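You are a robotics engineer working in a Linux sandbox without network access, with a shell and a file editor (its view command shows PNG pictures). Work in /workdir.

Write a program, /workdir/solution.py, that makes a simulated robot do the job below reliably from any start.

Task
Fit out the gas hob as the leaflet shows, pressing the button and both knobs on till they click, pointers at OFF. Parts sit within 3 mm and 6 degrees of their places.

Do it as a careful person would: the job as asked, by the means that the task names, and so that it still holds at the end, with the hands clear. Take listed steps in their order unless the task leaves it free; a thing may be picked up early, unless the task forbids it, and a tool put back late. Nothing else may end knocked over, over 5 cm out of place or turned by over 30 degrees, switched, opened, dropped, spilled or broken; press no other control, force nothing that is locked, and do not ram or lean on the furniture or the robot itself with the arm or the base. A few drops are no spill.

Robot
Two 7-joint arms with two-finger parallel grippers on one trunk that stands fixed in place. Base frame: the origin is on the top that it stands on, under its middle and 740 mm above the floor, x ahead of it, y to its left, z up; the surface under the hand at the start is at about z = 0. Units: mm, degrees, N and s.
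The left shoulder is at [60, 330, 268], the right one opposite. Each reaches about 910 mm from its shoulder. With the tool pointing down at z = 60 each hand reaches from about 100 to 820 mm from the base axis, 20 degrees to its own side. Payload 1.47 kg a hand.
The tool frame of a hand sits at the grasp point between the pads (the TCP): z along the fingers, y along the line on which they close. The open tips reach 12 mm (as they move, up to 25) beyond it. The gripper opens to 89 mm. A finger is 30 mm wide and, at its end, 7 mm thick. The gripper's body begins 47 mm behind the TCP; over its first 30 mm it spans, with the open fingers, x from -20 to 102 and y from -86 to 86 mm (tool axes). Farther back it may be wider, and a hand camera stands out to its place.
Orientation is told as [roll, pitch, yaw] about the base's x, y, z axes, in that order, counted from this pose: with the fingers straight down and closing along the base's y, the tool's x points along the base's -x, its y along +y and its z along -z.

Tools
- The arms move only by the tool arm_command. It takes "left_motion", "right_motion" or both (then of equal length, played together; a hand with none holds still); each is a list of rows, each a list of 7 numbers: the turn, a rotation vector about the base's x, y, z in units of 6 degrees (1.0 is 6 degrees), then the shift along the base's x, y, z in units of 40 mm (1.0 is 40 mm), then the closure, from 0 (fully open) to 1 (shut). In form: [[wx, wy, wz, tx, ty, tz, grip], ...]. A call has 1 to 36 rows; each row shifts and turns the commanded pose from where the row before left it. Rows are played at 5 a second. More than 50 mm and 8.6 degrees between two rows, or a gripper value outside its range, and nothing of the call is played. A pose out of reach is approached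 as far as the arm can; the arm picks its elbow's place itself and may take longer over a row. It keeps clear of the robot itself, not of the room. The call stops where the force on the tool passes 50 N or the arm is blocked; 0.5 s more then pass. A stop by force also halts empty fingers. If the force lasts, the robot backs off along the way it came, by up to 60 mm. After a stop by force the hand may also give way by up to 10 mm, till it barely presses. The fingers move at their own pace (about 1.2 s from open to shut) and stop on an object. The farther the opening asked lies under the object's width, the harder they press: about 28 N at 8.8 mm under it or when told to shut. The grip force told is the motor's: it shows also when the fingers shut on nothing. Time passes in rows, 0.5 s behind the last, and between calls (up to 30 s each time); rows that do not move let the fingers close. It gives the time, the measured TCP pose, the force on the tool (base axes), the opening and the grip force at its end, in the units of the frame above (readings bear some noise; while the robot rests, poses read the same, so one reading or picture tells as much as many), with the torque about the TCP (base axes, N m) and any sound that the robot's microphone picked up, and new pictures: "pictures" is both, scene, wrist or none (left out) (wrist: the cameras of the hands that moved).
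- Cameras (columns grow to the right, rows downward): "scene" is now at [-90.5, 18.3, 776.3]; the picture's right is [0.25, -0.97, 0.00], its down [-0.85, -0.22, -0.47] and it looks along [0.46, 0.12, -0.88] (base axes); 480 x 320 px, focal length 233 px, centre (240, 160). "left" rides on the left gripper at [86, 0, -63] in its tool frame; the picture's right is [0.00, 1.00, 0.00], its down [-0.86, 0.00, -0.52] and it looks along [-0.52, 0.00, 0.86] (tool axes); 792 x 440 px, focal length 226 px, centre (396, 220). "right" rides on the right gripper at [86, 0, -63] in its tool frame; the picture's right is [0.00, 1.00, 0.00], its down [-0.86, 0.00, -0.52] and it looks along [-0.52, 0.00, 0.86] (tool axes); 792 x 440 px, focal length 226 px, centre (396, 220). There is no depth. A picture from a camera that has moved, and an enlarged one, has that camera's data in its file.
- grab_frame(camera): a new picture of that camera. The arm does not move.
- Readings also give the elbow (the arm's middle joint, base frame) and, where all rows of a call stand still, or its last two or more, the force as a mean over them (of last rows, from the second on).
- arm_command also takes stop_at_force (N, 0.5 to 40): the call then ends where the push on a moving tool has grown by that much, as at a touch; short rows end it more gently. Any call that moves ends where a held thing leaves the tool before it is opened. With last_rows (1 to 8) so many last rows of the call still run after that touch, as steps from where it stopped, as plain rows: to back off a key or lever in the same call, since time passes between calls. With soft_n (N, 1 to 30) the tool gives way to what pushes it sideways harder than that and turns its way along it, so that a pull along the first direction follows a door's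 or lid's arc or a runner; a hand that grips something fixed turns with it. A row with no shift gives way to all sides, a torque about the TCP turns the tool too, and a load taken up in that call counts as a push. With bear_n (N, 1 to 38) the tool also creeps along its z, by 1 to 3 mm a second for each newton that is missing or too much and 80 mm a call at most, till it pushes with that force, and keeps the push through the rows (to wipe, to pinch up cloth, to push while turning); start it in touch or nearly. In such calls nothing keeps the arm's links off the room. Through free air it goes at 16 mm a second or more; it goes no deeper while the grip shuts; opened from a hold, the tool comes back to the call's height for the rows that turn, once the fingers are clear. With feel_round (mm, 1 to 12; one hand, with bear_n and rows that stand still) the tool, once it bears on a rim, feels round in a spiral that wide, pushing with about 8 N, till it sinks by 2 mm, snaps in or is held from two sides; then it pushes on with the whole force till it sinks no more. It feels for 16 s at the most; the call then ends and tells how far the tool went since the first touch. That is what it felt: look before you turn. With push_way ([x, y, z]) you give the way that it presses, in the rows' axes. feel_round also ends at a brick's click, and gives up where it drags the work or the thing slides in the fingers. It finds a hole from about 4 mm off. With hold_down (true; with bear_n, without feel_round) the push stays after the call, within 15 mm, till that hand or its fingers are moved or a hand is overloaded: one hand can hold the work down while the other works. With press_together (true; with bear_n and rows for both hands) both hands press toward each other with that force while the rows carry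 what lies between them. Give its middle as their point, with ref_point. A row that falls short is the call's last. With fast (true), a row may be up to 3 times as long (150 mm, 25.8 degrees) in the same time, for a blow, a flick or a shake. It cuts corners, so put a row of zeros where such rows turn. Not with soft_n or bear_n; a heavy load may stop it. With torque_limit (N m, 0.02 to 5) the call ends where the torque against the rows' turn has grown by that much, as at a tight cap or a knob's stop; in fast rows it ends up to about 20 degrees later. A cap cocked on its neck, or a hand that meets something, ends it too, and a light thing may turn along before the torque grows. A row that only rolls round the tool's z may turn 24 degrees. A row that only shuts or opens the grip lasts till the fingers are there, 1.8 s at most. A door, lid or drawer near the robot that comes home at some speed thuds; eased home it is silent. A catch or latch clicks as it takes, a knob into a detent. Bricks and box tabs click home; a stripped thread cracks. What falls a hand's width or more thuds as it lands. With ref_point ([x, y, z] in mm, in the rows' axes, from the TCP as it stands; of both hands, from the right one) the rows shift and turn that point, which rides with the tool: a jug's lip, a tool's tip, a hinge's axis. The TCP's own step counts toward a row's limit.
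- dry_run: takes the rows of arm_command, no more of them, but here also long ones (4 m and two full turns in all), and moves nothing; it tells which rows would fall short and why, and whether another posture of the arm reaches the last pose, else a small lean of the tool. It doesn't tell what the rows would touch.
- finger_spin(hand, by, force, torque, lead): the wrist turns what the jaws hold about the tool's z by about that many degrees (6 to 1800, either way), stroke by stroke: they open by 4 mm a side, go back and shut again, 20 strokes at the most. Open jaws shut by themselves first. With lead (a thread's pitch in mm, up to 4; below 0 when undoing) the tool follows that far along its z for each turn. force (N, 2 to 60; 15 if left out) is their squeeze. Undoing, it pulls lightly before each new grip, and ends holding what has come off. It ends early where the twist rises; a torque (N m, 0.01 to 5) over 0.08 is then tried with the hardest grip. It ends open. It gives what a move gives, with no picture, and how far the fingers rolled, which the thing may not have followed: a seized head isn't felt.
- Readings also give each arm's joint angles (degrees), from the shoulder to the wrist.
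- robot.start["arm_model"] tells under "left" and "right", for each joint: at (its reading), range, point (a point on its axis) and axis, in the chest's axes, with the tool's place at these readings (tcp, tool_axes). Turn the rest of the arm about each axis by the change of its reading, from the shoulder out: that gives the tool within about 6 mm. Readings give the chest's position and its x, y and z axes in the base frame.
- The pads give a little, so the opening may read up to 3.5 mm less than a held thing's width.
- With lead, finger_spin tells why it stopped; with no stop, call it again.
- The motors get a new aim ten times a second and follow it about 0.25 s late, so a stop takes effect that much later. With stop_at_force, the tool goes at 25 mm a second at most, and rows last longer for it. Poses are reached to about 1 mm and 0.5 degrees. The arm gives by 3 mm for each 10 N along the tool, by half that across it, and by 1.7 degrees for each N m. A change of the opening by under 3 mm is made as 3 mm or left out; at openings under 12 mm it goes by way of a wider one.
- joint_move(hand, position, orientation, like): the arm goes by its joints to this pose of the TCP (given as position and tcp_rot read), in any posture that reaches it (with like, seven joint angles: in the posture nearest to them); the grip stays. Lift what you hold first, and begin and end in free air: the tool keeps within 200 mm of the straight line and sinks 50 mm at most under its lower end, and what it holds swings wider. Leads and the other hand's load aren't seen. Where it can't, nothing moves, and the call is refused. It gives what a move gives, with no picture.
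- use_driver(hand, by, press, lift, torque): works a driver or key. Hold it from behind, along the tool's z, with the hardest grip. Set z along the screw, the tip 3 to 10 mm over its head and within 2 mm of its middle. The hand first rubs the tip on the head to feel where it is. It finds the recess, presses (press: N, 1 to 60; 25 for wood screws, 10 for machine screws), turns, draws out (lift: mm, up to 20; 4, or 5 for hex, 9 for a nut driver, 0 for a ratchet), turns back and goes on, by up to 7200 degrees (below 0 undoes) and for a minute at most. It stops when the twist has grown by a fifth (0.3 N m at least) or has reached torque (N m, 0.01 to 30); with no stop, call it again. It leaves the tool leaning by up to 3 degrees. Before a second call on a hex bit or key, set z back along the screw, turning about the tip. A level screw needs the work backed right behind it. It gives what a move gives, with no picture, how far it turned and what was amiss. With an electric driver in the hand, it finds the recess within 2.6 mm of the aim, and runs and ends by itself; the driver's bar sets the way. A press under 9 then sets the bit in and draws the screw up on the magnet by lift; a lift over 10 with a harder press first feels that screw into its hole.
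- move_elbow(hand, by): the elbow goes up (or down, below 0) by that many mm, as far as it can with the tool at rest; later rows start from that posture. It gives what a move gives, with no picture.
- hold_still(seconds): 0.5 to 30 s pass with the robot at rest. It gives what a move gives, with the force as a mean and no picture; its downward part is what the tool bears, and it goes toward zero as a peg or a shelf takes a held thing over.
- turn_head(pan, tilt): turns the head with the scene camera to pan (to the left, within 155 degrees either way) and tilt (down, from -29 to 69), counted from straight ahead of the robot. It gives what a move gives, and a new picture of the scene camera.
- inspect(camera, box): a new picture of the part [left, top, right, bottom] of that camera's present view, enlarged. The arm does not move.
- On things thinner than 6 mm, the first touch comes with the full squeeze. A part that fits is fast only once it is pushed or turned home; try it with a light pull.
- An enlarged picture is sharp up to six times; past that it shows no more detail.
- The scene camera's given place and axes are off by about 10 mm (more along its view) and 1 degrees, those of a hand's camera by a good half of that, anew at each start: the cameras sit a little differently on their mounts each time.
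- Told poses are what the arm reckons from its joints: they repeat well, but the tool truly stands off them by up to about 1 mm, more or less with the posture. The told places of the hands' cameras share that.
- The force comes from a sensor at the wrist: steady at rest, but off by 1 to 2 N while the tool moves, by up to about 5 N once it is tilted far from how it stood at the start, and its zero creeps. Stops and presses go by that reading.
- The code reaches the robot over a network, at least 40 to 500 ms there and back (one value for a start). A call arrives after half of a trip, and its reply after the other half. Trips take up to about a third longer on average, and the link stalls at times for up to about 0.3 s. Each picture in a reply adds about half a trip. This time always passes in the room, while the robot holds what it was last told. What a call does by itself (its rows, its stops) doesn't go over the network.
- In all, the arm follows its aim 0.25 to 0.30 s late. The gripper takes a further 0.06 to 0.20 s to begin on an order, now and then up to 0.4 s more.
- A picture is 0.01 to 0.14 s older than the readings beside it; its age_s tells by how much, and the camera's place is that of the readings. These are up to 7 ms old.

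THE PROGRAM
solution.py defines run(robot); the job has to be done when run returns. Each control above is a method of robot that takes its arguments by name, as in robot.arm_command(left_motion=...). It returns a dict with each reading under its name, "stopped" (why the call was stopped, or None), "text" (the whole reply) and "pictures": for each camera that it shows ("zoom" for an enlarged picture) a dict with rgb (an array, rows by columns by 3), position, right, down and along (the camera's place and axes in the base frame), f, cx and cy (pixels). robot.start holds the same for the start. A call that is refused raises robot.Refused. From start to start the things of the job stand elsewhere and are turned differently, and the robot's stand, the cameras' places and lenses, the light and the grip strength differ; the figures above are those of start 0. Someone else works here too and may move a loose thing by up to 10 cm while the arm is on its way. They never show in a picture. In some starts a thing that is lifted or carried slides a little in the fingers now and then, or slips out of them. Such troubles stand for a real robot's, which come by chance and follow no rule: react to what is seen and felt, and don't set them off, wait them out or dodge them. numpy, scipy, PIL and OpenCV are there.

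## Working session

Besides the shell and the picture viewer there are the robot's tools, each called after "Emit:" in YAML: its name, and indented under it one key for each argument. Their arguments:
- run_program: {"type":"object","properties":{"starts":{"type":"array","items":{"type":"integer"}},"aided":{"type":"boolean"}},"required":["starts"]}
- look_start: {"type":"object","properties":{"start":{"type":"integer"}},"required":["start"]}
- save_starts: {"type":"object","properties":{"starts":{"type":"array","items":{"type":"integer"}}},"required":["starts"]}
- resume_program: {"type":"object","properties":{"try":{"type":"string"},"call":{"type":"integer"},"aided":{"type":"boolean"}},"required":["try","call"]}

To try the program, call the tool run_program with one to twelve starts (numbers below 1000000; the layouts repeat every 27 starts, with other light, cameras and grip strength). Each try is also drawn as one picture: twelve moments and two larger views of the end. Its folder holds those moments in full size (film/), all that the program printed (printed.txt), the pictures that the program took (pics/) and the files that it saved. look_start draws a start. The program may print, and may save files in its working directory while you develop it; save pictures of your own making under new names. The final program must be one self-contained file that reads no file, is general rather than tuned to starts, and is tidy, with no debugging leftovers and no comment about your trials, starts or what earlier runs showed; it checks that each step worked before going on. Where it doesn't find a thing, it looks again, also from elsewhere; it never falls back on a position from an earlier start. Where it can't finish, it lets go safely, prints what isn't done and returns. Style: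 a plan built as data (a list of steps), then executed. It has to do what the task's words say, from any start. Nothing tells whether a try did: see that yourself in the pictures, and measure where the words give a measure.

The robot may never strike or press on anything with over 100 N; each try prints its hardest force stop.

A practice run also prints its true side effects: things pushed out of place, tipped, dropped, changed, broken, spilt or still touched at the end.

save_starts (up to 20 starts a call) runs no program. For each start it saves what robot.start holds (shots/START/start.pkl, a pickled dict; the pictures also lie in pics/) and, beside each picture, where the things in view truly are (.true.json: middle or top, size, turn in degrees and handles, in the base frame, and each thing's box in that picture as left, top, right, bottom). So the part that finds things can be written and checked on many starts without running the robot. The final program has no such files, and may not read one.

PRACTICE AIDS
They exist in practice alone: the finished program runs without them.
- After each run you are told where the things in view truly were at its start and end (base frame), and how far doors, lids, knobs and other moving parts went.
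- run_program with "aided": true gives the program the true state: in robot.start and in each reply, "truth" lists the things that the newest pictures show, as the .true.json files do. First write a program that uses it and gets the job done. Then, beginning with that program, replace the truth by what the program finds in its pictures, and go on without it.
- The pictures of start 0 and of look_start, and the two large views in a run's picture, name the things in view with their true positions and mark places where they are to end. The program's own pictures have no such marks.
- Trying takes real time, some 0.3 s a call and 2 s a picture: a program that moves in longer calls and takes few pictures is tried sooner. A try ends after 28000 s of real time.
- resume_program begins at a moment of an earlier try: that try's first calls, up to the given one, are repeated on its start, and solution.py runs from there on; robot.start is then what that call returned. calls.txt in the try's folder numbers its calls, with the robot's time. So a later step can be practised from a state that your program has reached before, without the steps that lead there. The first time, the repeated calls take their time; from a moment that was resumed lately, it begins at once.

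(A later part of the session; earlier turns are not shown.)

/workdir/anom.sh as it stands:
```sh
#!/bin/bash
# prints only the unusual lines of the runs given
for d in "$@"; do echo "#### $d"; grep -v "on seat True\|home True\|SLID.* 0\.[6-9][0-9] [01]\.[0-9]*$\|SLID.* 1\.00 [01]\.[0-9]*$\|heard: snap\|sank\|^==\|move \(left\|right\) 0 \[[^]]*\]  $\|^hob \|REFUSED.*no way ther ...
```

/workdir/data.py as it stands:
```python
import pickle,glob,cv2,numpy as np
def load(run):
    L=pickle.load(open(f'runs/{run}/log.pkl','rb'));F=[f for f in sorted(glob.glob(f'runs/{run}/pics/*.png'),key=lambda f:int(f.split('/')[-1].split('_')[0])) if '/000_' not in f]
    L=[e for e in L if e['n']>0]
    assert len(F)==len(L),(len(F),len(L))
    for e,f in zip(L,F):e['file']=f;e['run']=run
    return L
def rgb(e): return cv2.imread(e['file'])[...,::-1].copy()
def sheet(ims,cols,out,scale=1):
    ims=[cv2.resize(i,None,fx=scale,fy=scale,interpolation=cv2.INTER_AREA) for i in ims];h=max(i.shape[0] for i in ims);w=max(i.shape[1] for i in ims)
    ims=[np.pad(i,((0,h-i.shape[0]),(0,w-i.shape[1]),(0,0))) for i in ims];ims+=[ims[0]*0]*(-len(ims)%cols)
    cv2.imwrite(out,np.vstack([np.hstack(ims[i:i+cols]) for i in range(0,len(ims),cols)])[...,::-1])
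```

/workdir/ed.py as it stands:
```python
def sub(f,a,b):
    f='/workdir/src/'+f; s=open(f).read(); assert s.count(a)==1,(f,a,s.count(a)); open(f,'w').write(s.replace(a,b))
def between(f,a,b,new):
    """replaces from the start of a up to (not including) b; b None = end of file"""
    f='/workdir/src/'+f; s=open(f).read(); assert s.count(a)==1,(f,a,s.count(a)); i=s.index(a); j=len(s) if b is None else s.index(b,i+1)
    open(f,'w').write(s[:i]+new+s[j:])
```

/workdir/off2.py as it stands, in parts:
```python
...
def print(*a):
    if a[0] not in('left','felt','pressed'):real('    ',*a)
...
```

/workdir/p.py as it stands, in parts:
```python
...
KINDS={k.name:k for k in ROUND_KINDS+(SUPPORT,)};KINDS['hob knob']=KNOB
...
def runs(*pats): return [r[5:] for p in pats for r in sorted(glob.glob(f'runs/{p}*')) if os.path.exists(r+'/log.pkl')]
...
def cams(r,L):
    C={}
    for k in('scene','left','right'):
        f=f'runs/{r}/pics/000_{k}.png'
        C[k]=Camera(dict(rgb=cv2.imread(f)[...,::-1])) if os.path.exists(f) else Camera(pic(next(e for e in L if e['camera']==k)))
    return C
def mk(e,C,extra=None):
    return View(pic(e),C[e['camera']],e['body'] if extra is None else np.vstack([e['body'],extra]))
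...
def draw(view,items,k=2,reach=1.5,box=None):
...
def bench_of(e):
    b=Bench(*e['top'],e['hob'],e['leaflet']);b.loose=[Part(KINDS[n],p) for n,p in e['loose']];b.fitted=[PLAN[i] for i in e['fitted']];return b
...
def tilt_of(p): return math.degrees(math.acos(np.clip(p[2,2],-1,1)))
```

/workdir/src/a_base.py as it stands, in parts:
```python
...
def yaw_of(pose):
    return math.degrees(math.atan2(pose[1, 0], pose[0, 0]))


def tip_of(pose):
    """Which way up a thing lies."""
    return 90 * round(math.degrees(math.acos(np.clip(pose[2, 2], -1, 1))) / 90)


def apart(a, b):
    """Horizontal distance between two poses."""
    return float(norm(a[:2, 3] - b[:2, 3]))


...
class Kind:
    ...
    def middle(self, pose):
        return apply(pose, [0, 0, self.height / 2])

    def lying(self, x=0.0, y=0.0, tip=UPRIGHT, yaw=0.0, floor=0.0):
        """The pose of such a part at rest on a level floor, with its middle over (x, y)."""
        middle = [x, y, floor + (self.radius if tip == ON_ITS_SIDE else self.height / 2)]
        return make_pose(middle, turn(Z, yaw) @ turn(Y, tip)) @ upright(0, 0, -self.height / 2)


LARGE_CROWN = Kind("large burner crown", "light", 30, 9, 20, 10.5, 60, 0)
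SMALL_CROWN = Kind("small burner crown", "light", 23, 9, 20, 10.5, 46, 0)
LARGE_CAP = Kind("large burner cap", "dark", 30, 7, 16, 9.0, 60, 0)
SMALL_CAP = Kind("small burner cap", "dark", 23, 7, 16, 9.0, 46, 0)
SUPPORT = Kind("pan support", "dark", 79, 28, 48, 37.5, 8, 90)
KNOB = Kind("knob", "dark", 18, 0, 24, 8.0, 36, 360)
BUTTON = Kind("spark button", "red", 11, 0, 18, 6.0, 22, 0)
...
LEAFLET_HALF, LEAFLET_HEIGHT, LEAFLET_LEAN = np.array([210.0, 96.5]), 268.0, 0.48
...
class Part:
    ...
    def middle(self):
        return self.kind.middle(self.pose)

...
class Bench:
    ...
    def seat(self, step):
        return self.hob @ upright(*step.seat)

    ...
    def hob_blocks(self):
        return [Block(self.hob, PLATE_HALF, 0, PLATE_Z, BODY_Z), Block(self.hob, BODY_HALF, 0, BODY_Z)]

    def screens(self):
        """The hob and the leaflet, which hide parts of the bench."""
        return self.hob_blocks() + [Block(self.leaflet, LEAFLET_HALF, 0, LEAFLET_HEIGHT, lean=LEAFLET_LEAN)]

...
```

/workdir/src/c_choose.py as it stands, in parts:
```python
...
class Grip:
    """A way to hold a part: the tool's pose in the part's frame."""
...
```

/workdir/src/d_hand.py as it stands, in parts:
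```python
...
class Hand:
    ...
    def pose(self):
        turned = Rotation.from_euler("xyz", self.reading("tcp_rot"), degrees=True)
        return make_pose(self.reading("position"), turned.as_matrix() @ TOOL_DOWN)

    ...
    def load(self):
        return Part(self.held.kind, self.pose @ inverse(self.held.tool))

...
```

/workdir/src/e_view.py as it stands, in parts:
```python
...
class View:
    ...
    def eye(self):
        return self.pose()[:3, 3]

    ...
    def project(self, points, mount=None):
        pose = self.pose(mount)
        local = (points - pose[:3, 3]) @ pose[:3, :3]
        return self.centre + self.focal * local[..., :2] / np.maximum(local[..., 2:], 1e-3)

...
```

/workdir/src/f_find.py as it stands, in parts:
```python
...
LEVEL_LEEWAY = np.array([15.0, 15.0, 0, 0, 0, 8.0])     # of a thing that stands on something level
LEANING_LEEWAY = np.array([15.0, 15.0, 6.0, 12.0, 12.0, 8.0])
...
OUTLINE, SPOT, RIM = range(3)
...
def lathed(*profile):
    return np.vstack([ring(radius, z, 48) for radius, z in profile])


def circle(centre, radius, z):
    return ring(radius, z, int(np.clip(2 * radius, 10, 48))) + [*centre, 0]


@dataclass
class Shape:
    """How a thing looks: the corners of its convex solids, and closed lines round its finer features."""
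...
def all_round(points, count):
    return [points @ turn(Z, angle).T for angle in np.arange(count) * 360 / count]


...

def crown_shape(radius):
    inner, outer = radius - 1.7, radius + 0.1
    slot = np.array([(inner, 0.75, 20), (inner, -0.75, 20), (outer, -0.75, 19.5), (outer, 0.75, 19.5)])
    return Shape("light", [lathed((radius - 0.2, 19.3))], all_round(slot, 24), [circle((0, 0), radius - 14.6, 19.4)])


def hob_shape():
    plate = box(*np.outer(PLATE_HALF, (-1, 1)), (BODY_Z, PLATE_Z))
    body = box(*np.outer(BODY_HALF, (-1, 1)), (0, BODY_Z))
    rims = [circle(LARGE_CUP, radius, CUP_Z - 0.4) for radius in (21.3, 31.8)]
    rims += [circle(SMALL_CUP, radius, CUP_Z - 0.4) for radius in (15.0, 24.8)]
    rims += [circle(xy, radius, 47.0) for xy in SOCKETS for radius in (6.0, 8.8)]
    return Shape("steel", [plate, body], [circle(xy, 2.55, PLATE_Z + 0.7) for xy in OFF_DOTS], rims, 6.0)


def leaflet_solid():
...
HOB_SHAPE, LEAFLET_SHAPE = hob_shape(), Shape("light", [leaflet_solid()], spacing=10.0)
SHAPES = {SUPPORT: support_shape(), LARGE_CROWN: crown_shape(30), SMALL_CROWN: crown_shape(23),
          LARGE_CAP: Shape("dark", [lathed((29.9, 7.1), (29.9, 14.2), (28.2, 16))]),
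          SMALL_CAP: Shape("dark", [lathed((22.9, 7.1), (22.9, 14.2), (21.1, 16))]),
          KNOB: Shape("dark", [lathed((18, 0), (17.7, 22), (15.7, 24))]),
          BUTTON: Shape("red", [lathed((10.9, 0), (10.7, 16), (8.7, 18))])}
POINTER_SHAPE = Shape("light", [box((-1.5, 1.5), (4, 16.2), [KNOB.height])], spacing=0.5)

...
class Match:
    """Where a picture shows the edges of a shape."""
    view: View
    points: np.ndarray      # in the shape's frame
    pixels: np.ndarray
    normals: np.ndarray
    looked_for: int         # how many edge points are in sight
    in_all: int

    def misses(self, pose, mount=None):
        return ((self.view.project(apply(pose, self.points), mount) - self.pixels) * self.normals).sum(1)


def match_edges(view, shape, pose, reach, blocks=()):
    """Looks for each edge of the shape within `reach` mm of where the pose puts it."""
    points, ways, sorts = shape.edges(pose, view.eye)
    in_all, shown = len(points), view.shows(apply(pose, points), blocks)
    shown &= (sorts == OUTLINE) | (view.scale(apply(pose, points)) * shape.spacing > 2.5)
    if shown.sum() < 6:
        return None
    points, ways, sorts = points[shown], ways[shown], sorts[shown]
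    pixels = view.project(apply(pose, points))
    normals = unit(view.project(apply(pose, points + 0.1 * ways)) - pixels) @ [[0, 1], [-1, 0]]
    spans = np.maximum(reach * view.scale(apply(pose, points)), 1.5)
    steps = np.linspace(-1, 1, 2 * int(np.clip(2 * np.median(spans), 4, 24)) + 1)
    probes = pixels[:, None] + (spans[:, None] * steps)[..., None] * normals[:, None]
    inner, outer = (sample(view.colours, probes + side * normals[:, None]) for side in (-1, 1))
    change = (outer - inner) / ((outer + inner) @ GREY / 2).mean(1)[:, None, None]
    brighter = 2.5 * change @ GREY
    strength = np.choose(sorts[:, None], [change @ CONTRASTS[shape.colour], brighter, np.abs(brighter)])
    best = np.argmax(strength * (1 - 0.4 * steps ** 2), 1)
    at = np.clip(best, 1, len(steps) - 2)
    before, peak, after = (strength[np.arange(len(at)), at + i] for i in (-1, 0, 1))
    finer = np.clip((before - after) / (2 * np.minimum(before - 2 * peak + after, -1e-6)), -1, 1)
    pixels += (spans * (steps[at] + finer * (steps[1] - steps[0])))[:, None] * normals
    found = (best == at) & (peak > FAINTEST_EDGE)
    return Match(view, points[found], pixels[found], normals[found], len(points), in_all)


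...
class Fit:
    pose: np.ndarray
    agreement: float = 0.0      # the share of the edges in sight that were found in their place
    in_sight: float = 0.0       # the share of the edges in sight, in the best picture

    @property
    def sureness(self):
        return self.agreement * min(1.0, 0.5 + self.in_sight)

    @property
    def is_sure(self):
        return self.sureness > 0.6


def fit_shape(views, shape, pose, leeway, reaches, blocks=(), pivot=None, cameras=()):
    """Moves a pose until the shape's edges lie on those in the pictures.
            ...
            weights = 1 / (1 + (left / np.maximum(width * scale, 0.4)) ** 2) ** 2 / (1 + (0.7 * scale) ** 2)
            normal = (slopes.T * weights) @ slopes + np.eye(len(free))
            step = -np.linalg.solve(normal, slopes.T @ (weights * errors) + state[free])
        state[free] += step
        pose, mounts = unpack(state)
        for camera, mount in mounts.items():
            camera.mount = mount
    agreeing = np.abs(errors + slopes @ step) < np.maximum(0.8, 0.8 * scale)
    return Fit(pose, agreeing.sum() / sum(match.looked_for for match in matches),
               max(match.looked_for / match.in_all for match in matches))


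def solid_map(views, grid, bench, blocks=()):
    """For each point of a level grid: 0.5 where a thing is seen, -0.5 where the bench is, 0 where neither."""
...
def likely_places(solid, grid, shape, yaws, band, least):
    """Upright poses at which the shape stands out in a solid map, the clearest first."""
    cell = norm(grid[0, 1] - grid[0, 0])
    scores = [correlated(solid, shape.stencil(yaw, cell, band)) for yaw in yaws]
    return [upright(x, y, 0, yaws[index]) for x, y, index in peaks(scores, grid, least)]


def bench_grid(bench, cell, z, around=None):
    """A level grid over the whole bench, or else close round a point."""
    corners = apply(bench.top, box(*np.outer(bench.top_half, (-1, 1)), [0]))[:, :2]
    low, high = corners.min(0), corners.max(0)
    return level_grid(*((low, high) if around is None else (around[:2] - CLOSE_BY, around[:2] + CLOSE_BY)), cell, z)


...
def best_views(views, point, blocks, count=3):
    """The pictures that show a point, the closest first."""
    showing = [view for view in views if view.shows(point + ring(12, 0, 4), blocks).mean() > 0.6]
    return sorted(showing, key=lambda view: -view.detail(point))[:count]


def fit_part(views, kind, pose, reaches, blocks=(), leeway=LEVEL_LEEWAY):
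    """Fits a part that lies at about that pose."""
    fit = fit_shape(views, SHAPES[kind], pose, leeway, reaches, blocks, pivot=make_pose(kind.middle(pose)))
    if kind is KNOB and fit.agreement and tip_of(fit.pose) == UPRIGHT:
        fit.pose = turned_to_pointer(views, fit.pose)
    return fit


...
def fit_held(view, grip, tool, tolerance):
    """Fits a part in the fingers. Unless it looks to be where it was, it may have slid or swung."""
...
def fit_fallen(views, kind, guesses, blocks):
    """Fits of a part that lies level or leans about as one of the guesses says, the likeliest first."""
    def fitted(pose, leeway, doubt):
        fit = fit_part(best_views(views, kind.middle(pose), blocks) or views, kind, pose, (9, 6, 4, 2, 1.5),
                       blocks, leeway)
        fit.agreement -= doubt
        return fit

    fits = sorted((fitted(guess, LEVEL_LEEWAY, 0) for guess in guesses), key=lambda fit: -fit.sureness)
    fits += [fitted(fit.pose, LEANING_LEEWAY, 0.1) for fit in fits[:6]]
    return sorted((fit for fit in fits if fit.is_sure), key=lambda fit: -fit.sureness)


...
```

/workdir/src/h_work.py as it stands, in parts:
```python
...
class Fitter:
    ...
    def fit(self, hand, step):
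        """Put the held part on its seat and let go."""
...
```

Emit:
run_program:
  starts: [1,16,17,18,19,20]

```text
start 1: the program ran to its end; ended at 959 s after 526 calls; force stops 0; side effects: none; picture: runs/027_start1/film.png
truly, at the start (base frame, mm): gas hob middle [342.0, 125.0, 33.0], turned -77.0 degrees; large burner cap middle [211.0, 608.0, 8.0], turned -59.0 degrees; pan support middle [506.0, 504.0, 24.0], turned -162.0 degrees; small burner crown middle [145.0, -29.0, 10.0], turned -19.0 degrees; small burner cap middle [300.0, -378.0, 8.0], turned -126.0 degrees; pan support middle [583.0, -255.0, 24.0], turned 38.0 degrees; hob knob middle [217.0, 438.0, 12.0], turned 3.0 degrees; hob knob middle [363.0, -173.0, 12.0], turned -106.0 degrees; spark button middle [195.0, -191.0, 9.0], turned -24.0 degrees; gas hob leaflet middle [652.0, 141.0, 133.0], turned -91.0 degrees
truly, at the end (base frame, mm): gas hob middle [342.0, 125.0, 33.0], turned -77.0 degrees; large burner cap middle [311.0, 256.0, 68.0], turned -136.0 degrees; pan support middle [352.0, 83.0, 66.0], turned 103.0 degrees; small burner crown middle [352.0, 85.0, 57.0], turned -29.0 degrees; small burner cap middle [352.0, 85.0, 68.0], turned -83.0 degrees; pan support middle [312.0, 257.0, 66.0], turned 103.0 degrees; hob knob middle [382.0, -53.0, 56.0], turned -75.0 degrees; hob knob middle [455.0, -36.0, 56.0], turned -77.0 degrees; spark button middle [312.0, -70.0, 53.0], turned -12.0 degrees; gas hob leaflet middle [652.0, 141.0, 133.0], turned -91.0 degrees

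start 16: the program ran to its end; ended at 532 s after 365 calls; force stops 0; side effects: none; picture: runs/027_start16/film.png
truly, at the start (base frame, mm): gas hob middle [484.0, 257.0, 33.0], turned -140.0 degrees; large burner crown middle [469.0, 555.0, 10.0], turned 7.0 degrees; large burner cap middle [772.0, 498.0, 8.0], turned 85.0 degrees; pan support middle [878.0, 315.0, 24.0], turned -140.0 degrees; small burner crown middle [286.0, 359.0, 10.0], turned -50.0 degrees; small burner cap middle [61.0, 225.0, 8.0], turned -169.0 degrees; pan support middle [316.0, -137.0, 24.0], turned -82.0 degrees; hob knob middle [633.0, 560.0, 12.0], turned 147.0 degrees; hob knob middle [251.0, 69.0, 12.0], turned -163.0 degrees; spark button middle [107.0, 88.0, 9.0], turned -159.0 degrees; gas hob leaflet middle [658.0, 18.0, 133.0], turned -131.0 degrees
truly, at the end (base frame, mm): gas hob middle [484.0, 257.0, 33.0], turned -140.0 degrees; large burner crown middle [587.0, 345.0, 57.0], turned -49.0 degrees; large burner cap middle [587.0, 345.0, 68.0], turned 52.0 degrees; pan support middle [586.0, 345.0, 66.0], turned -49.0 degrees; small burner crown middle [453.0, 231.0, 57.0], turned -171.0 degrees; small burner cap middle [452.0, 231.0, 68.0], turned 7.0 degrees; pan support middle [452.0, 230.0, 66.0], turned -50.0 degrees; hob knob middle [343.0, 140.0, 56.0], turned -140.0 degrees; hob knob middle [391.0, 84.0, 56.0], turned -139.0 degrees; spark button middle [296.0, 195.0, 53.0], turned 180.0 degrees; gas hob leaflet middle [658.0, 18.0, 133.0], turned -131.0 degrees

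start 17: the program ran to its end; ended at 492 s after 334 calls; force stops 0; side effects: none; picture: runs/027_start17/film.png
truly, at the start (base frame, mm): gas hob middle [413.0, 267.0, 33.0], turned -138.0 degrees; large burner crown middle [594.0, 613.0, 10.0], turned -159.0 degrees; large burner cap middle [712.0, 627.0, 8.0], turned 69.0 degrees; pan support middle [837.0, 307.0, 24.0], turned -78.0 degrees; small burner crown middle [470.0, 112.0, 10.0], turned -54.0 degrees; small burner cap middle [101.0, 183.0, 8.0], turned -18.0 degrees; pan support middle [264.0, -114.0, 24.0], turned 12.0 degrees; hob knob middle [373.0, 471.0, 12.0], turned 97.0 degrees; hob knob middle [184.0, 53.0, 12.0], turned 12.0 degrees; spark button middle [45.0, 126.0, 9.0], turned -161.0 degrees; gas hob leaflet middle [621.0, 21.0, 133.0], turned -130.0 degrees
truly, at the end (base frame, mm): gas hob middle [413.0, 267.0, 33.0], turned -138.0 degrees; large burner crown middle [513.0, 358.0, 57.0], turned 117.0 degrees; large burner cap middle [513.0, 358.0, 68.0], turned 18.0 degrees; pan support middle [513.0, 357.0, 66.0], turned 132.0 degrees; small burner crown middle [382.0, 239.0, 57.0], turned -62.0 degrees; small burner cap middle [382.0, 240.0, 68.0], turned 39.0 degrees; pan support middle [381.0, 238.0, 66.0], turned 42.0 degrees; hob knob middle [326.0, 90.0, 56.0], turned -138.0 degrees; hob knob middle [276.0, 145.0, 56.0], turned -135.0 degrees; spark button middle [228.0, 199.0, 53.0], turned 174.0 degrees; gas hob leaflet middle [621.0, 21.0, 133.0], turned -130.0 degrees

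start 18: the program ran to its end; ended at 476 s after 329 calls; force stops 0; side effects: none; picture: runs/027_start18/film.png
truly, at the start (base frame, mm): gas hob middle [330.0, 271.0, 33.0], turned -94.0 degrees; large burner crown middle [506.0, 355.0, 10.0], turned 96.0 degrees; large burner cap middle [109.0, 648.0, 8.0], turned 10.0 degrees; pan support middle [410.0, 643.0, 24.0], turned 84.0 degrees; small burner crown middle [117.0, 194.0, 10.0], turned 20.0 degrees; small burner cap middle [204.0, -84.0, 8.0], turned 47.0 degrees; pan support middle [506.0, -97.0, 24.0], turned 11.0 degrees; hob knob middle [176.0, 456.0, 12.0], turned -157.0 degrees; hob knob middle [160.0, 1.0, 12.0], turned -129.0 degrees; spark button middle [368.0, -157.0, 9.0], turned -122.0 degrees; gas hob leaflet middle [678.0, 285.0, 133.0], turned -95.0 degrees
truly, at the end (base frame, mm): gas hob middle [330.0, 271.0, 33.0], turned -94.0 degrees; large burner crown middle [341.0, 406.0, 57.0], turned 116.0 degrees; large burner cap middle [341.0, 406.0, 68.0], turned -54.0 degrees; pan support middle [341.0, 406.0, 66.0], turned 85.0 degrees; small burner crown middle [328.0, 229.0, 57.0], turned -34.0 degrees; small burner cap middle [328.0, 228.0, 68.0], turned 103.0 degrees; pan support middle [327.0, 229.0, 66.0], turned -5.0 degrees; hob knob middle [314.0, 89.0, 56.0], turned -93.0 degrees; hob knob middle [388.0, 83.0, 56.0], turned -93.0 degrees; spark button middle [242.0, 94.0, 53.0], turned -111.0 degrees; gas hob leaflet middle [678.0, 285.0, 133.0], turned -95.0 degrees

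start 19: the program ran to its end; ended at 538 s after 382 calls; force stops 0; side effects: none; picture: runs/027_start19/film.png
truly, at the start (base frame, mm): gas hob middle [379.0, 338.0, 33.0], turned 132.0 degrees; large burner crown middle [537.0, 701.0, 10.0], turned -102.0 degrees; large burner cap middle [640.0, 449.0, 8.0], turned 126.0 degrees; pan support middle [835.0, 439.0, 24.0], turned -134.0 degrees; small burner crown middle [167.0, 53.0, 10.0], turned 23.0 degrees; small burner cap middle [134.0, 240.0, 8.0], turned 59.0 degrees; pan support middle [289.0, -74.0, 24.0], turned 93.0 degrees; hob knob middle [526.0, 483.0, 12.0], turned 72.0 degrees; hob knob middle [176.0, 170.0, 12.0], turned 14.0 degrees; gas hob leaflet middle [678.0, 103.0, 133.0], turned -146.0 degrees
truly, at the end (base frame, mm): gas hob middle [379.0, 338.0, 33.0], turned 132.0 degrees; large burner crown middle [471.0, 239.0, 57.0], turned -137.0 degrees; large burner cap middle [471.0, 239.0, 68.0], turned 108.0 degrees; pan support middle [470.0, 238.0, 66.0], turned -47.0 degrees; small burner crown middle [352.0, 369.0, 57.0], turned 59.0 degrees; small burner cap middle [352.0, 370.0, 68.0], turned -124.0 degrees; pan support middle [352.0, 369.0, 66.0], turned 132.0 degrees; hob knob middle [257.0, 474.0, 56.0], turned 132.0 degrees; spark button middle [311.0, 523.0, 53.0], turned 55.0 degrees; gas hob leaflet middle [678.0, 103.0, 133.0], turned -146.0 degrees

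start 20: the program ran to its end; ended at 462 s after 317 calls; force stops 0; side effects: none; picture: runs/027_start20/film.png
truly, at the start (base frame, mm): gas hob middle [332.0, 266.0, 33.0], turned -99.0 degrees; large burner crown middle [279.0, 730.0, 10.0], turned 89.0 degrees; large burner cap middle [80.0, 557.0, 8.0], turned -132.0 degrees; pan support middle [458.0, 641.0, 24.0], turned 70.0 degrees; small burner crown middle [176.0, -111.0, 10.0], turned -95.0 degrees; small burner cap middle [53.0, 200.0, 8.0], turned 75.0 degrees; pan support middle [418.0, -134.0, 24.0], turned -93.0 degrees; hob knob middle [528.0, 458.0, 12.0], turned -54.0 degrees; hob knob middle [257.0, -13.0, 12.0], turned -11.0 degrees; spark button middle [211.0, -173.0, 9.0], turned 39.0 degrees; gas hob leaflet middle [650.0, 186.0, 133.0], turned -94.0 degrees
truly, at the end (base frame, mm): gas hob middle [333.0, 266.0, 33.0], turned -99.0 degrees; large burner cap middle [354.0, 400.0, 68.0], turned 143.0 degrees; pan support middle [326.0, 223.0, 66.0], turned 81.0 degrees; small burner cap middle [326.0, 224.0, 68.0], turned -159.0 degrees; pan support middle [355.0, 398.0, 66.0], turned -100.0 degrees; hob knob middle [373.0, 73.0, 56.0], turned -100.0 degrees; hob knob middle [300.0, 85.0, 56.0], turned -99.0 degrees; spark button middle [229.0, 97.0, 53.0], turned 58.0 degrees; gas hob leaflet middle [650.0, 186.0, 133.0], turned -94.0 degrees
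```

```bash
cd /workdir && W=200 ./anom.sh runs/027_*
```

```text
#### runs/027_start1
   move left -12 [ 51. 440.  10.] (array([304., 501.]), 0) 
   229 416.7 arm_command right [615.3, -228.6, 121.4] [0.0, 0.1, -142.0] w 0.0 stopped in row 6 (right hand): the held thing left the tool; the commanded pose is now the measured one
pan support over the large burner: the pan support slipped out of the fingers
   fallen pic 69 1 [ 586. -253.   24.] tilt 0 0.97;
   fallen pic 71 1 [ 586. -253.   24.] tilt 0 0.97;
   321 583.9 joint_move left [375.3, 638.1, 320.1] [-2.8, -8.2, -167.2] w 0.0 heard: thud stopped (left hand): the held thing left the tool; the commanded pose is now the measured one
front knob, pointer at OFF: the knob slipped out of the fingers
   fallen pic 96 1 [400. 671.  12.] tilt 0 0.89; [401. 672.  12.] tilt 180 0.89; [401. 673.  16.] tilt 108 0.63;
   fallen pic 98 1 [402. 672.  12.] tilt 0 0.87; [401. 671.  12.] tilt 180 0.82;
   fallen pic 100 1 [402. 673.  12.] tilt 0 0.90; [401. 671.  12.] tilt 180 0.87;
   fallen pic 102 1 [400. 671.  12.] tilt 0 0.90; [401. 672.  12.] tilt 180 0.85; [403. 673.  16.] tilt 74 0.62;
front knob, pointer at OFF: the hand does not get down to the knob
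   fallen pic 104 1 [402. 671.  12.] tilt 0 0.92; [401. 672.  12.] tilt 180 0.90;
   fallen pic 106 1 [400. 671.  12.] tilt 0 0.92; [401. 672.  12.] tilt 180 0.90;
   fallen pic 108 1 [401. 670.  12.] tilt 0 0.92; [401. 672.  12.] tilt 180 0.87; [401. 673.  17.] tilt 108 0.61;
   fallen pic 110 1 [401. 671.  12.] tilt 180 0.94; [402. 672.  12.] tilt 0 0.85;
front knob, pointer at OFF: the hand does not get down to the knob
   move left 57 [401. 671.  12.] (array([409., 691.]), 90)  TILT 180
   fallen pic 112 1 [401. 671.  12.] tilt 180 1.00; [401. 672.  12.] tilt 0 0.98;
   fallen pic 114 1 [401. 671.  12.] tilt 180 1.00; [401. 671.  15.] tilt 3 0.90;
   move left 57 [403. 680.  18.] (array([403., 680.]), 0)  TILT 90
   fallen pic 116 1 [411. 681.  18.] tilt 87 0.82;
front knob, pointer at OFF: the knob needs another grip
   move left -30 [411. 681.  18.] (array([403., 680.]), 0)  TILT 87
   fallen pic 118 1 [411. 682.  18.] tilt 90 1.00; [408. 675.  12.] tilt 0 0.73; [409. 677.  12.] tilt 180 0.68;
   fallen pic 120 1 [411. 681.  18.] tilt 90 0.97; [410. 679.  18.] tilt 90 0.97; [406. 674.  12.] tilt 0 0.67;
   400 735.4 arm_command left [414.7, 687.3, 140.0] [0.0, -32.8, -118.6] w 0.0 stopped in row 10 (left hand): the held thing left the tool; the commanded pose is now the measured one
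front knob, pointer at OFF: the knob slipped out of the fingers
   fallen pic 126 1 [490. 841.  12.] tilt 0 0.82; [492. 840.  12.] tilt 180 0.81;
   fallen pic 128 1 [491. 840.  12.] tilt 0 0.89; [492. 840.  12.] tilt 180 0.85;
   fallen pic 130 1 [491. 842.  12.] tilt 0 0.89; [492. 840.  12.] tilt 180 0.85;
   fallen pic 132 1 [492. 840.  12.] tilt 180 0.81; [491. 839.  12.] tilt 0 0.77;
front knob, pointer at OFF: the hand does not get down to the knob
   move left 57 [492. 840.  12.] (array([463., 798.]), 90)  TILT 180
   fallen pic 134 1 [492. 840.  12.] tilt 180 1.00; [492. 840.  12.] tilt 0 0.97;
   fallen pic 136 1 [491. 840.  12.] tilt 180 1.00; [491. 840.  15.] tilt 2 0.90;
   441 803.7 arm_command left [461.7, 801.2, 123.8] [-0.1, -33.0, -60.1] w 0.0 heard: thud stopped in row 6 (left hand): the held thing left the tool; the commanded pose is now the measured one
front knob, pointer at OFF: the knob slipped out of the fingers
   fallen pic 142 1 [521. 683.  12.] tilt 0 0.87; [521. 684.  12.] tilt 180 0.82;
   fallen pic 144 1 [521. 683.  12.] tilt 0 0.98; [521. 685.  12.] tilt 180 0.92; [521. 687.  13.] tilt 84 0.65;
   483 880.4 arm_command left [383.4, -53.7, 93.8] [-0.1, -0.1, 119.2] w 0.0 stopped in row 22 (left hand): touch; 
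The hob is fitted out.
real s 1373 cpu 77
#### runs/027_start16
   move right -24 [ 61. 224.   8.] (array([160., 151.]), 0) 
   move left 12 [772. 499.   8.] (array([505., 561.]), 0) 
   move left 24 [878. 315.  24.]  
   281 406.4 arm_command left [391.2, 83.4, 93.6] [-0.3, -0.6, 145.7] w 0.0 stopped in row 19 (left hand): touch; 
The hob is fitted out.
real s 815 cpu 43
#### runs/027_start17
   move left 12 [836. 306.  24.]  
   251 362.5 arm_command left [325.8, 89.7, 93.6] [-0.1, -0.8, 117.4] w 0.0 stopped in row 19 (left hand): touch; 
   on seat False knob 0.6 mm 2.1 deg 0.98 1.00 pic 82
The hob is fitted out.
real s 742 cpu 33
#### runs/027_start18
   on seat False small burner cap 1.5 mm 0.0 deg 0.94 1.00 pic 40
   244 358.3 arm_command left [388.4, 82.2, 93.7] [-0.3, 0.4, 147.3] w 0.0 stopped in row 20 (left hand): touch; 
The hob is fitted out.
real s 711 cpu 30
#### runs/027_start19
   move right -12 [134. 242.   8.] (array([284., 137.]), 0) 
   120 181.3 arm_command right [145.0, 232.2, 85.4] [-0.3, -12.0, 150.1] w 12.4 stopped in row 6 (right hand): the held thing left the tool; the commanded pose is now the measured one
small cap on its crown: the small burner cap slipped out of the fingers
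   move right -12 [139. 247.   8.] (array([284., 137.]), 0) 
   fallen pic 38 1 [139. 246.   8.] tilt 0 0.94; [139. 246.  13.] tilt 179 0.84; [141. 244.  14.] tilt 77 0.68;
   fallen pic 40 1 [139. 246.   8.] tilt 0 0.94; [138. 247.  12.] tilt 179 0.84;
   fallen pic 44 1 [284. 138.   8.] tilt 0 0.88; [284. 138.  13.] tilt 179 0.80; [287. 136.  14.] tilt 114 0.71;
   fallen pic 46 1 [284. 138.   8.] tilt 0 0.94; [284. 138.  14.] tilt 179 0.80; [287. 136.  13.] tilt 76 0.64;
   on seat False small burner cap 2.0 mm 0.0 deg 0.96 1.00 pic 52
   move left 12 [836. 439.  24.]  
The hob is fitted out.
real s 832 cpu 50
#### runs/027_start20
   on seat False large burner crown 1.5 mm 0.0 deg 0.74 1.00 pic 32
   SLID pic 67 [ 0.3 -0.4 -1. ] tilt 1.0 0.57 0.72
   274 398.1 arm_command left [301.2, 84.3, 94.1] [-0.2, -0.1, 126.1] w 0.0 stopped in row 18 (left hand): touch; 
The hob is fitted out.
real s 709 cpu 29
```

```bash
cd /workdir && ls runs/027_start1 && cat > x.py <<'EOF'
from p import *
def under(r,z): return circle((0,0),r,z)[::-1]
def crown(r):
    return Shape('light',[lathed((r-.2,9.1),(r-.2,19.3)),lathed((r-9.8,0),(r-9,1),(r-9,9))],[],[under(r-14.6,0),under(r-9.8,0),under(r-.2,9.1),circle((0,0),r-14.6,19.4),circle((0,0),r-.2,19.3)])
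def cap(r):
    return Shape('dark',[lathed((r-.1,7.1),(r-.1,14.2),(r-1.8,16)),lathed((r-17,0),(r-15.6,1.5),(r-15.6,7))],[],[under(r-17,0),under(r-.1,7.1)])
knob=Shape("dark", [lathed((18, 0), (17.7, 22), (15.7, 24))],[under(4.4,0)],[])
ims=[]
for run,i,kind,shape,tip in (('026_start3',30,SMALL_CROWN,crown(23),90),('025_start3',30,SMALL_CROWN,crown(23),90),('026_start0',43,SMALL_CAP,cap(23),90),('027_start1',98,KNOB,knob,180)):
    L=load(run);C=cams(run,L);e=L[i];C[e['camera']].mount=e['mount'];v=mk(e,C);SHAPES[kind]=shape
    part=[Part(kind,p) for n,p in e['loose'] if n==kind.name][-1]
    fits=[fit_part([v],kind,kind.lying(*part.middle[:2],tip,y),(12,9,6,4,2,1.5)) for y in range(0,360,20)]
    f=max(fits,key=lambda f:f.sureness);f=fit_part([v],kind,f.pose,(2,1.5,1),leeway=LEANING_LEEWAY);print(kind.middle(f.pose),tilt_of(f.pose),f.agreement)
    im=draw(v,[(shape,f.pose)],k=2);c=(v.project(kind.middle(f.pose))*2).astype(int)
    ims.append(im[max(c[1]-280,0):c[1]+280,c[0]-320:c[0]+320])
sheet(ims,2,'v/a.png')
EOF
python3 x.py
```

```text
calls.txt
film
film.png
log.pkl
out.txt
pics
printed.txt
solution.py
[ 155.83 -165.04   24.2 ] 88.10442940223886 0.697841726618705
[ 155.42 -166.89   25.13] 87.41628601189102 0.5615384615384615
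[ 151.07 -153.92   23.25] 91.07525101308335 0.9814814814814815
[401.13 671.4   11.3 ] 178.45262753414588 0.7777777777777778
```

View /workdir/v/a.png

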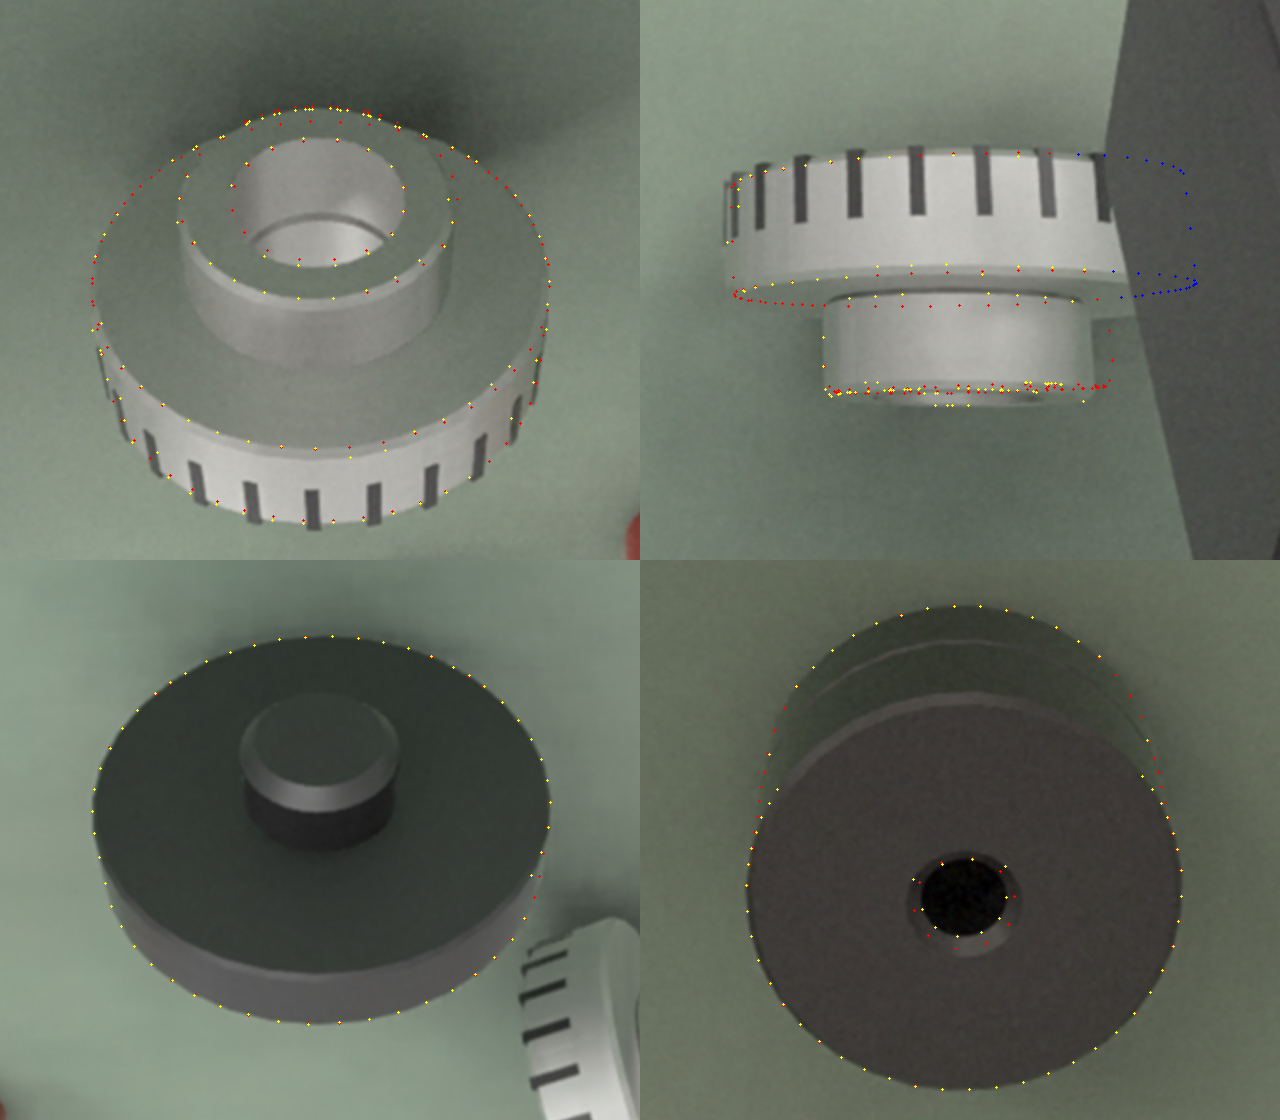

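```bash
cd /workdir && cat > x.py <<'EOF'
from ed import *
f='f_find.py'
sub(f,'''@dataclass
class Shape:''','''def underneath(radius, z):
    return circle((0, 0), radius, z)[::-1]


@dataclass
class Shape:''')
between(f,'def crown_shape(','def hob_shape','''def crown_shape(radius):
    inner, outer, bore = radius - 1.7, radius + 0.1, radius - 14.6
    slot = np.array([(inner, 0.75, 20), (inner, -0.75, 20), (outer, -0.75, 19.5), (outer, 0.75, 19.5)])
    solids = [lathed((radius - 0.2, 9.3), (radius - 0.2, 19.3)), lathed((radius - 9.3, 0.3), (radius - 9.3, 9))]
    return Shape("light", solids, all_round(slot, 24),
                 [circle((0, 0), bore, 19.4), underneath(bore, 0), underneath(radius - 9.8, 0)])


def cap_shape(radius):
    solids = [lathed((radius - 0.1, 7.1), (radius - 0.1, 14.2), (radius - 1.85, 16)),
              lathed((radius - 16.8, 0), (radius - 15.6, 1.3), (radius - 15.6, 7))]
    return Shape("dark", solids, rims=[underneath(radius - 16.2, 0.6)])


''')
between(f,'          LARGE_CAP: Shape("dark"','POINTER_SHAPE =','''          LARGE_CAP: cap_shape(30), SMALL_CAP: cap_shape(23),
          KNOB: Shape("dark", [lathed((18, 0), (17.7, 22), (15.7, 24))], [underneath(3.4, 1.2)]),
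          BUTTON: Shape("red", [lathed((10.9, 0), (10.7, 16), (8.7, 18))], [underneath(4.4, 1.2)])}
''')
sub(f,'''    normals: np.ndarray
    looked_for''','''    normals: np.ndarray
    sorts: np.ndarray
    looked_for''')
sub(f,'normals[found], len(points), in_all)','normals[found], sorts[found], len(points), in_all)')
sub(f,'''in the best picture

''','''in the best picture
    markings: float = 0.0       # the part of the agreement that comes from spots and rims

''')
sub(f,'''    return Fit(pose, agreeing.sum() / sum(match.looked_for for match in matches),
               max(match.looked_for / match.in_all for match in matches))''','''    shares = agreeing / sum(match.looked_for for match in matches)
    return Fit(pose, shares.sum(), max(match.looked_for / match.in_all for match in matches),
               shares[np.concatenate([match.sorts for match in matches]) != OUTLINE].sum())''')
sub(f,'''    return sorted((fit for fit in fits if fit.is_sure), key=lambda fit: -fit.sureness)''','''    return sorted((fit for fit in fits if fit.sureness > 0.5), key=lambda fit: -fit.sureness - 2 * fit.markings)''')
EOF
python3 x.py && cat > ev1.py <<'EOF'
# old against new shapes on upright parts: loose (wide), held and seated (zoomed)
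from p import *
import collections
NEW=dict(SHAPES);OLD=dict(SHAPES)
for k in (LARGE_CROWN,SMALL_CROWN): OLD[k]=Shape('light',[lathed((k.radius-.2,19.3))],NEW[k].spots,NEW[k].rims[:1])
for k in (LARGE_CAP,SMALL_CAP,KNOB,BUTTON): OLD[k]=Shape(NEW[k].colour,NEW[k].solids[:1])
R=collections.defaultdict(list)
for r in runs(*sys.argv[1:]):
    L=load(r);C=cams(r,L);first=next(e for e in L if 'measure_loose' in e['by'])
    for s in ('left','right'):C[s].mount=[e for e in L if e['camera']==s][-1]['mount']
    b=bench_of(first);V=[mk(e,C) for e in L if 'survey' in e['by']]
    def both(tag,fn):
        o=[]
        for S in (OLD,NEW):SHAPES.update(S);o.append(fn())
        R[tag].append((o[0].sureness,o[1].sureness,apart(o[0].pose,o[1].pose)))
    for p in b.loose:
        if p.kind is not SUPPORT:both(('survey',p.kind.name),lambda:fit_part(best_views(V,p.middle,b.screens()),p.kind,p.pose,(9,6,4,2),b.screens()))
    for e in L:
        b=bench_of(e)
        if e['by'][1]=='measure_held' and KINDS[e['held'][0]] is not SUPPORT:
            v=mk(e,C);both(('held',e['held'][0]),lambda:fit_held(v,Grip(KINDS[e['held'][0]],e['held'][1]),e['tool'],3))
        if e['by'][1]=='check_seated' and b.fitted[-1].kind is not SUPPORT:
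            v=mk(e,C);s=b.fitted[-1];both(('seat',s.kind.name),lambda:fit_part([v],s.kind,b.seat(s),(8,5,3,1.5)))
        if e['by'][:2]==['wide','measure_loose'] and b.loose:
            p=min(b.loose,key=lambda p:apart(p.pose,e['tool']))
            if p.kind is not SUPPORT and tip_of(p.pose)==0:v=mk(e,C);both(('loose',p.kind.name),lambda:fit_part([v],p.kind,p.pose,(7,4,2),b.screens()))
for k in sorted(R):
    a=np.array(R[k]);print(k,len(a),'min',a[:,:2].min(0),'med',np.median(a[:,:2],0),'shift max %.2f'%a[:,2].max())
EOF
python3 ev1.py 027
```

```text
('held', 'knob') 50 min [0.57 0.57] med [0.93 0.93] shift max 0.00
('held', 'large burner cap') 26 min [0.71 0.71] med [0.92 0.92] shift max 0.00
('held', 'large burner crown') 26 min [0.67 0.61] med [0.81 0.7 ] shift max 0.15
('held', 'small burner cap') 29 min [0.76 0.76] med [0.94 0.94] shift max 0.00
('held', 'small burner crown') 24 min [0.62 0.6 ] med [0.78 0.66] shift max 1.25
('held', 'spark button') 24 min [0.91 0.91] med [0.99 0.99] shift max 0.00
('loose', 'knob') 38 min [0.7 0.7] med [0.92 0.92] shift max 0.00
('loose', 'large burner cap') 14 min [0.81 0.81] med [0.85 0.85] shift max 0.00
('loose', 'large burner crown') 14 min [0.74 0.65] med [0.78 0.73] shift max 0.17
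('loose', 'small burner cap') 18 min [0.76 0.76] med [0.89 0.89] shift max 0.00
('loose', 'small burner crown') 12 min [0.68 0.58] med [0.8 0.7] shift max 0.21
('loose', 'spark button') 12 min [0.97 0.97] med [1. 1.] shift max 0.00
('seat', 'knob') 24 min [0.77 0.77] med [0.84 0.84] shift max 0.00
('seat', 'large burner cap') 6 min [0.93 0.93] med [0.94 0.94] shift max 0.00
('seat', 'large burner crown') 6 min [0.73 0.66] med [0.76 0.68] shift max 0.04
('seat', 'small burner cap') 6 min [0.85 0.85] med [0.95 0.95] shift max 0.00
('seat', 'small burner crown') 6 min [0.71 0.66] med [0.77 0.69] shift max 0.03
('seat', 'spark button') 12 min [0.79 0.79] med [0.83 0.83] shift max 0.00
('survey', 'knob') 12 min [0.1 0.1] med [0.95 0.95] shift max 0.00
('survey', 'large burner cap') 6 min [0.75 0.75] med [0.94 0.94] shift max 0.00
('survey', 'large burner crown') 6 min [0.62 0.46] med [0.77 0.54] shift max 0.60
('survey', 'small burner cap') 6 min [0.4 0.4] med [0.96 0.96] shift max 0.00
('survey', 'small burner crown') 6 min [0.32 0.23] med [0.78 0.55] shift max 3.47
('survey', 'spark button') 6 min [0.36 0.36] med [0.99 0.99] shift max 0.00
```

```bash
cd /workdir && cat > x.py <<'EOF'
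from p import *
ims=[]
for r in runs('027'):
    L=load(r);C=cams(r,L);first=next(e for e in L if 'measure_loose' in e['by'])
    for s in ('left','right'):C[s].mount=[e for e in L if e['camera']==s][-1]['mount']
    b=bench_of(first);V=[mk(e,C) for e in L if 'survey' in e['by']]
    print(r,C['left'].mount,C['right'].mount)
    for p in b.loose:
        if p.kind.colour=='light':continue
        B=best_views(V,p.middle,b.screens());f=fit_part(B,p.kind,p.pose,(9,6,4,2),b.screens())
        if f.sureness<.7:print(r,p.kind.name,p.middle,f.agreement,f.in_sight,[V.index(v) for v in B])
EOF
python3 x.py; grep -h "^hob" runs/027*/out.txt
```

```text
027_start1 [-3.78  0.05 -0.02  0.09 -0.43 -0.24] [ 0.6   2.58  9.73  0.39 -0.53 -0.14]
027_start16 [ 1.72 -1.72  1.97  0.01 -0.36 -0.64] [ 0.62  0.72  6.63 -0.06 -0.   -1.41]
027_start17 [-1.22 -2.48 -6.83  0.46 -0.24  0.43] [-1.83  0.92 -9.67 -0.63  0.19  0.32]
027_start18 [12.45 -3.24  9.36 -0.   -0.53  0.13] [-2.33  8.15 -5.    0.59 -0.02  0.02]
027_start19 [-5.97  1.16 -4.33  0.19 -0.46  0.26] [-6.1  -2.21  1.85 -0.2   0.06 -0.1 ]
027_start20 [-1.61 -4.69  4.75 -0.33 -0.19  0.07] [0. 0. 0. 0. 0. 0.]
027_start20 knob [257.49 -12.75  12.  ] 0.0967741935483871 1.0 [6, 8, 7]
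027_start20 small burner cap [ 54.15 200.39   8.  ] 0.3950617283950617 1.0 [9, 8, 11]
027_start20 spark button [ 210.77 -172.77    9.  ] 0.3550295857988165 1.0 [8, 7, 5]
hob [342.6 125.3] -76.8 leaflet [654.2 140.1] parts 9 [-3.8  0.  -0.   0.1 -0.4 -0.2] [ 0.6  2.6  9.7  0.4 -0.5 -0.1]
hob [483.6 257.1] -139.4 leaflet [660.2  18.7] parts 9 [ 1.7 -1.7  2.   0.  -0.4 -0.6] [ 0.6  0.7  6.6 -0.1 -0.  -1.4]
hob [412.4 266.3] -137.8 leaflet [622.4  20.7] parts 9 [-1.2 -2.5 -6.8  0.5 -0.2  0.4] [-1.8  0.9 -9.7 -0.6  0.2  0.3]
hob [330.4 270.9] -94.4 leaflet [-89. 842.] parts 9 [12.5 -3.2  9.4 -0.  -0.5  0.1] [-2.3  8.1 -5.   0.6 -0.   0. ]
hob [379.9 338.7] 132.3 leaflet [678.2 102.4] parts 9 [-6.   1.2 -4.3  0.2 -0.5  0.3] [-6.1 -2.2  1.9 -0.2  0.1 -0.1]
hob [333.  265.9] -99.5 leaflet [651.8 186. ] parts 9 [-1.6 -4.7  4.7 -0.3 -0.2  0.1] [ 8.7  1.3 13.3 -0.1  0.7  0.1]
```

```bash
cd /workdir && cat >> p.py <<'EOF'
import re
def surveyed(r):
    L=load(r);C=cams(r,L);first=next(e for e in L if 'measure_loose' in e['by'])
    line=next(l for l in open(f'runs/{r}/out.txt') if l.startswith('hob '));m=re.findall(r'\[([^\]]*)\]',line)
    C['left'].mount,C['right'].mount=(np.array(x.split(),float) for x in m[-2:])
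    return L,C,bench_of(first),[mk(e,C) for e in L[:L.index(first) if 0 else next(i for i,e in enumerate(L) if e is first)] if 'survey' in e['by']]
EOF
cat > x.py <<'EOF'
from p import *
for r in runs('027'):
    L,C,b,V=surveyed(r)
    views=[v for v in V if v.eye[2]>LEAFLET_HEIGHT+50]
    grid, blocks = bench_grid(b, 6, 0), b.hob_blocks()
    yaws = yaw_of(b.top) + np.arange(-45, 46, 3)
    S=solid_map(views, grid, b, blocks)
    places = likely_places(S, grid, LEAFLET_SHAPE, yaws, 24, 0.2)
    fits = [fit_shape(views, LEAFLET_SHAPE, place, LEVEL_LEEWAY, (40, 25, 12, 6, 4), blocks) for place in places[:4]]
    print(r,len(views),b.top[:2,3],b.top_half,[(p[:2,3],f.pose[:2,3].round(),round(f.agreement,2),round(f.in_sight,2)) for p,f in zip(places,fits)])
    if '18' in r:
        sheet([draw(v,[(LEAFLET_SHAPE,f.pose) for f in fits],1,4) for v in views[:6]]+[np.repeat(((S+.5)*255).astype('u1')[...,None],3,2)],3,'v/a.png',.7)
EOF
python3 x.py
```

```text
027_start1 6 [362.68 109.55] [821.24 435.88] [(array([659.14, 136.96]), array([654., 140.]), np.float64(0.42), 0.94), (array([671.14, 274.96]), array([658., 274.]), np.float64(0.21), 0.92), (array([335.14,  94.96]), array([344., 122.]), np.float64(0.05), 0.61), (array([317.14, 160.96]), array([337., 159.]), np.float64(0.06), 0.62)]
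027_start16 6 [470.98 188.78] [780.87 420.11] [(array([654.78,   8.93]), array([660.,  18.]), np.float64(0.43), 0.81), (array([744.78, 116.93]), array([734., 104.]), np.float64(0.25), 0.91), (array([846.78, 236.93]), array([856., 240.]), np.float64(0.1), 0.91), (array([516.78, 290.93]), array([507., 297.]), np.float64(0.05), 0.94)]
027_start17 6 [446.88 237.12] [787.65 430.71] [(array([613.97,  10.39]), array([622.,  21.]), np.float64(0.46), 0.82), (array([523.97, 994.39]), array([529., 994.]), np.float64(0.4), 0.53), (array([451.97, 928.39]), array([467., 939.]), np.float64(0.41), 0.6), (array([379.97, 862.39]), array([381., 862.]), np.float64(0.37), 0.84)]
027_start18 6 [379.63 280.8 ] [796.41 436.38] [(array([682.3 , 284.71]), array([680., 284.]), np.float64(0.48), 0.94), (array([-85.7 , 890.71]), array([-86., 891.]), np.float64(0.45), 0.71), (array([-91.7 , 848.71]), array([-89., 850.]), np.float64(0.44), 0.79), (array([-97.7 , 782.71]), array([-94., 783.]), np.float64(0.42), 0.89)]
027_start19 6 [512.16 263.75] [807.24 435.55] [(array([678.19, 102.37]), array([678., 103.]), np.float64(0.4), 0.95), (array([ 660.19, 1038.37]), array([ 660., 1038.]), np.float64(0.36), 0.43), (array([396.19, 828.37]), array([372., 807.]), np.float64(0.41), 0.75), (array([-287.81,  276.37]), array([-288.,  278.]), np.float64(0.42), 0.59)]
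027_start20 6 [363.93 247.45] [798.54 426.05] [(array([653.58, 188.23]), array([652., 186.]), np.float64(0.48), 0.94), (array([311.58, 302.23]), array([309., 301.]), np.float64(0.08), 0.66), (array([305.58, 254.23]), array([303., 262.]), np.float64(0.07), 0.64), (array([359.58, 290.23]), array([347., 269.]), np.float64(0.06), 0.61)]
```

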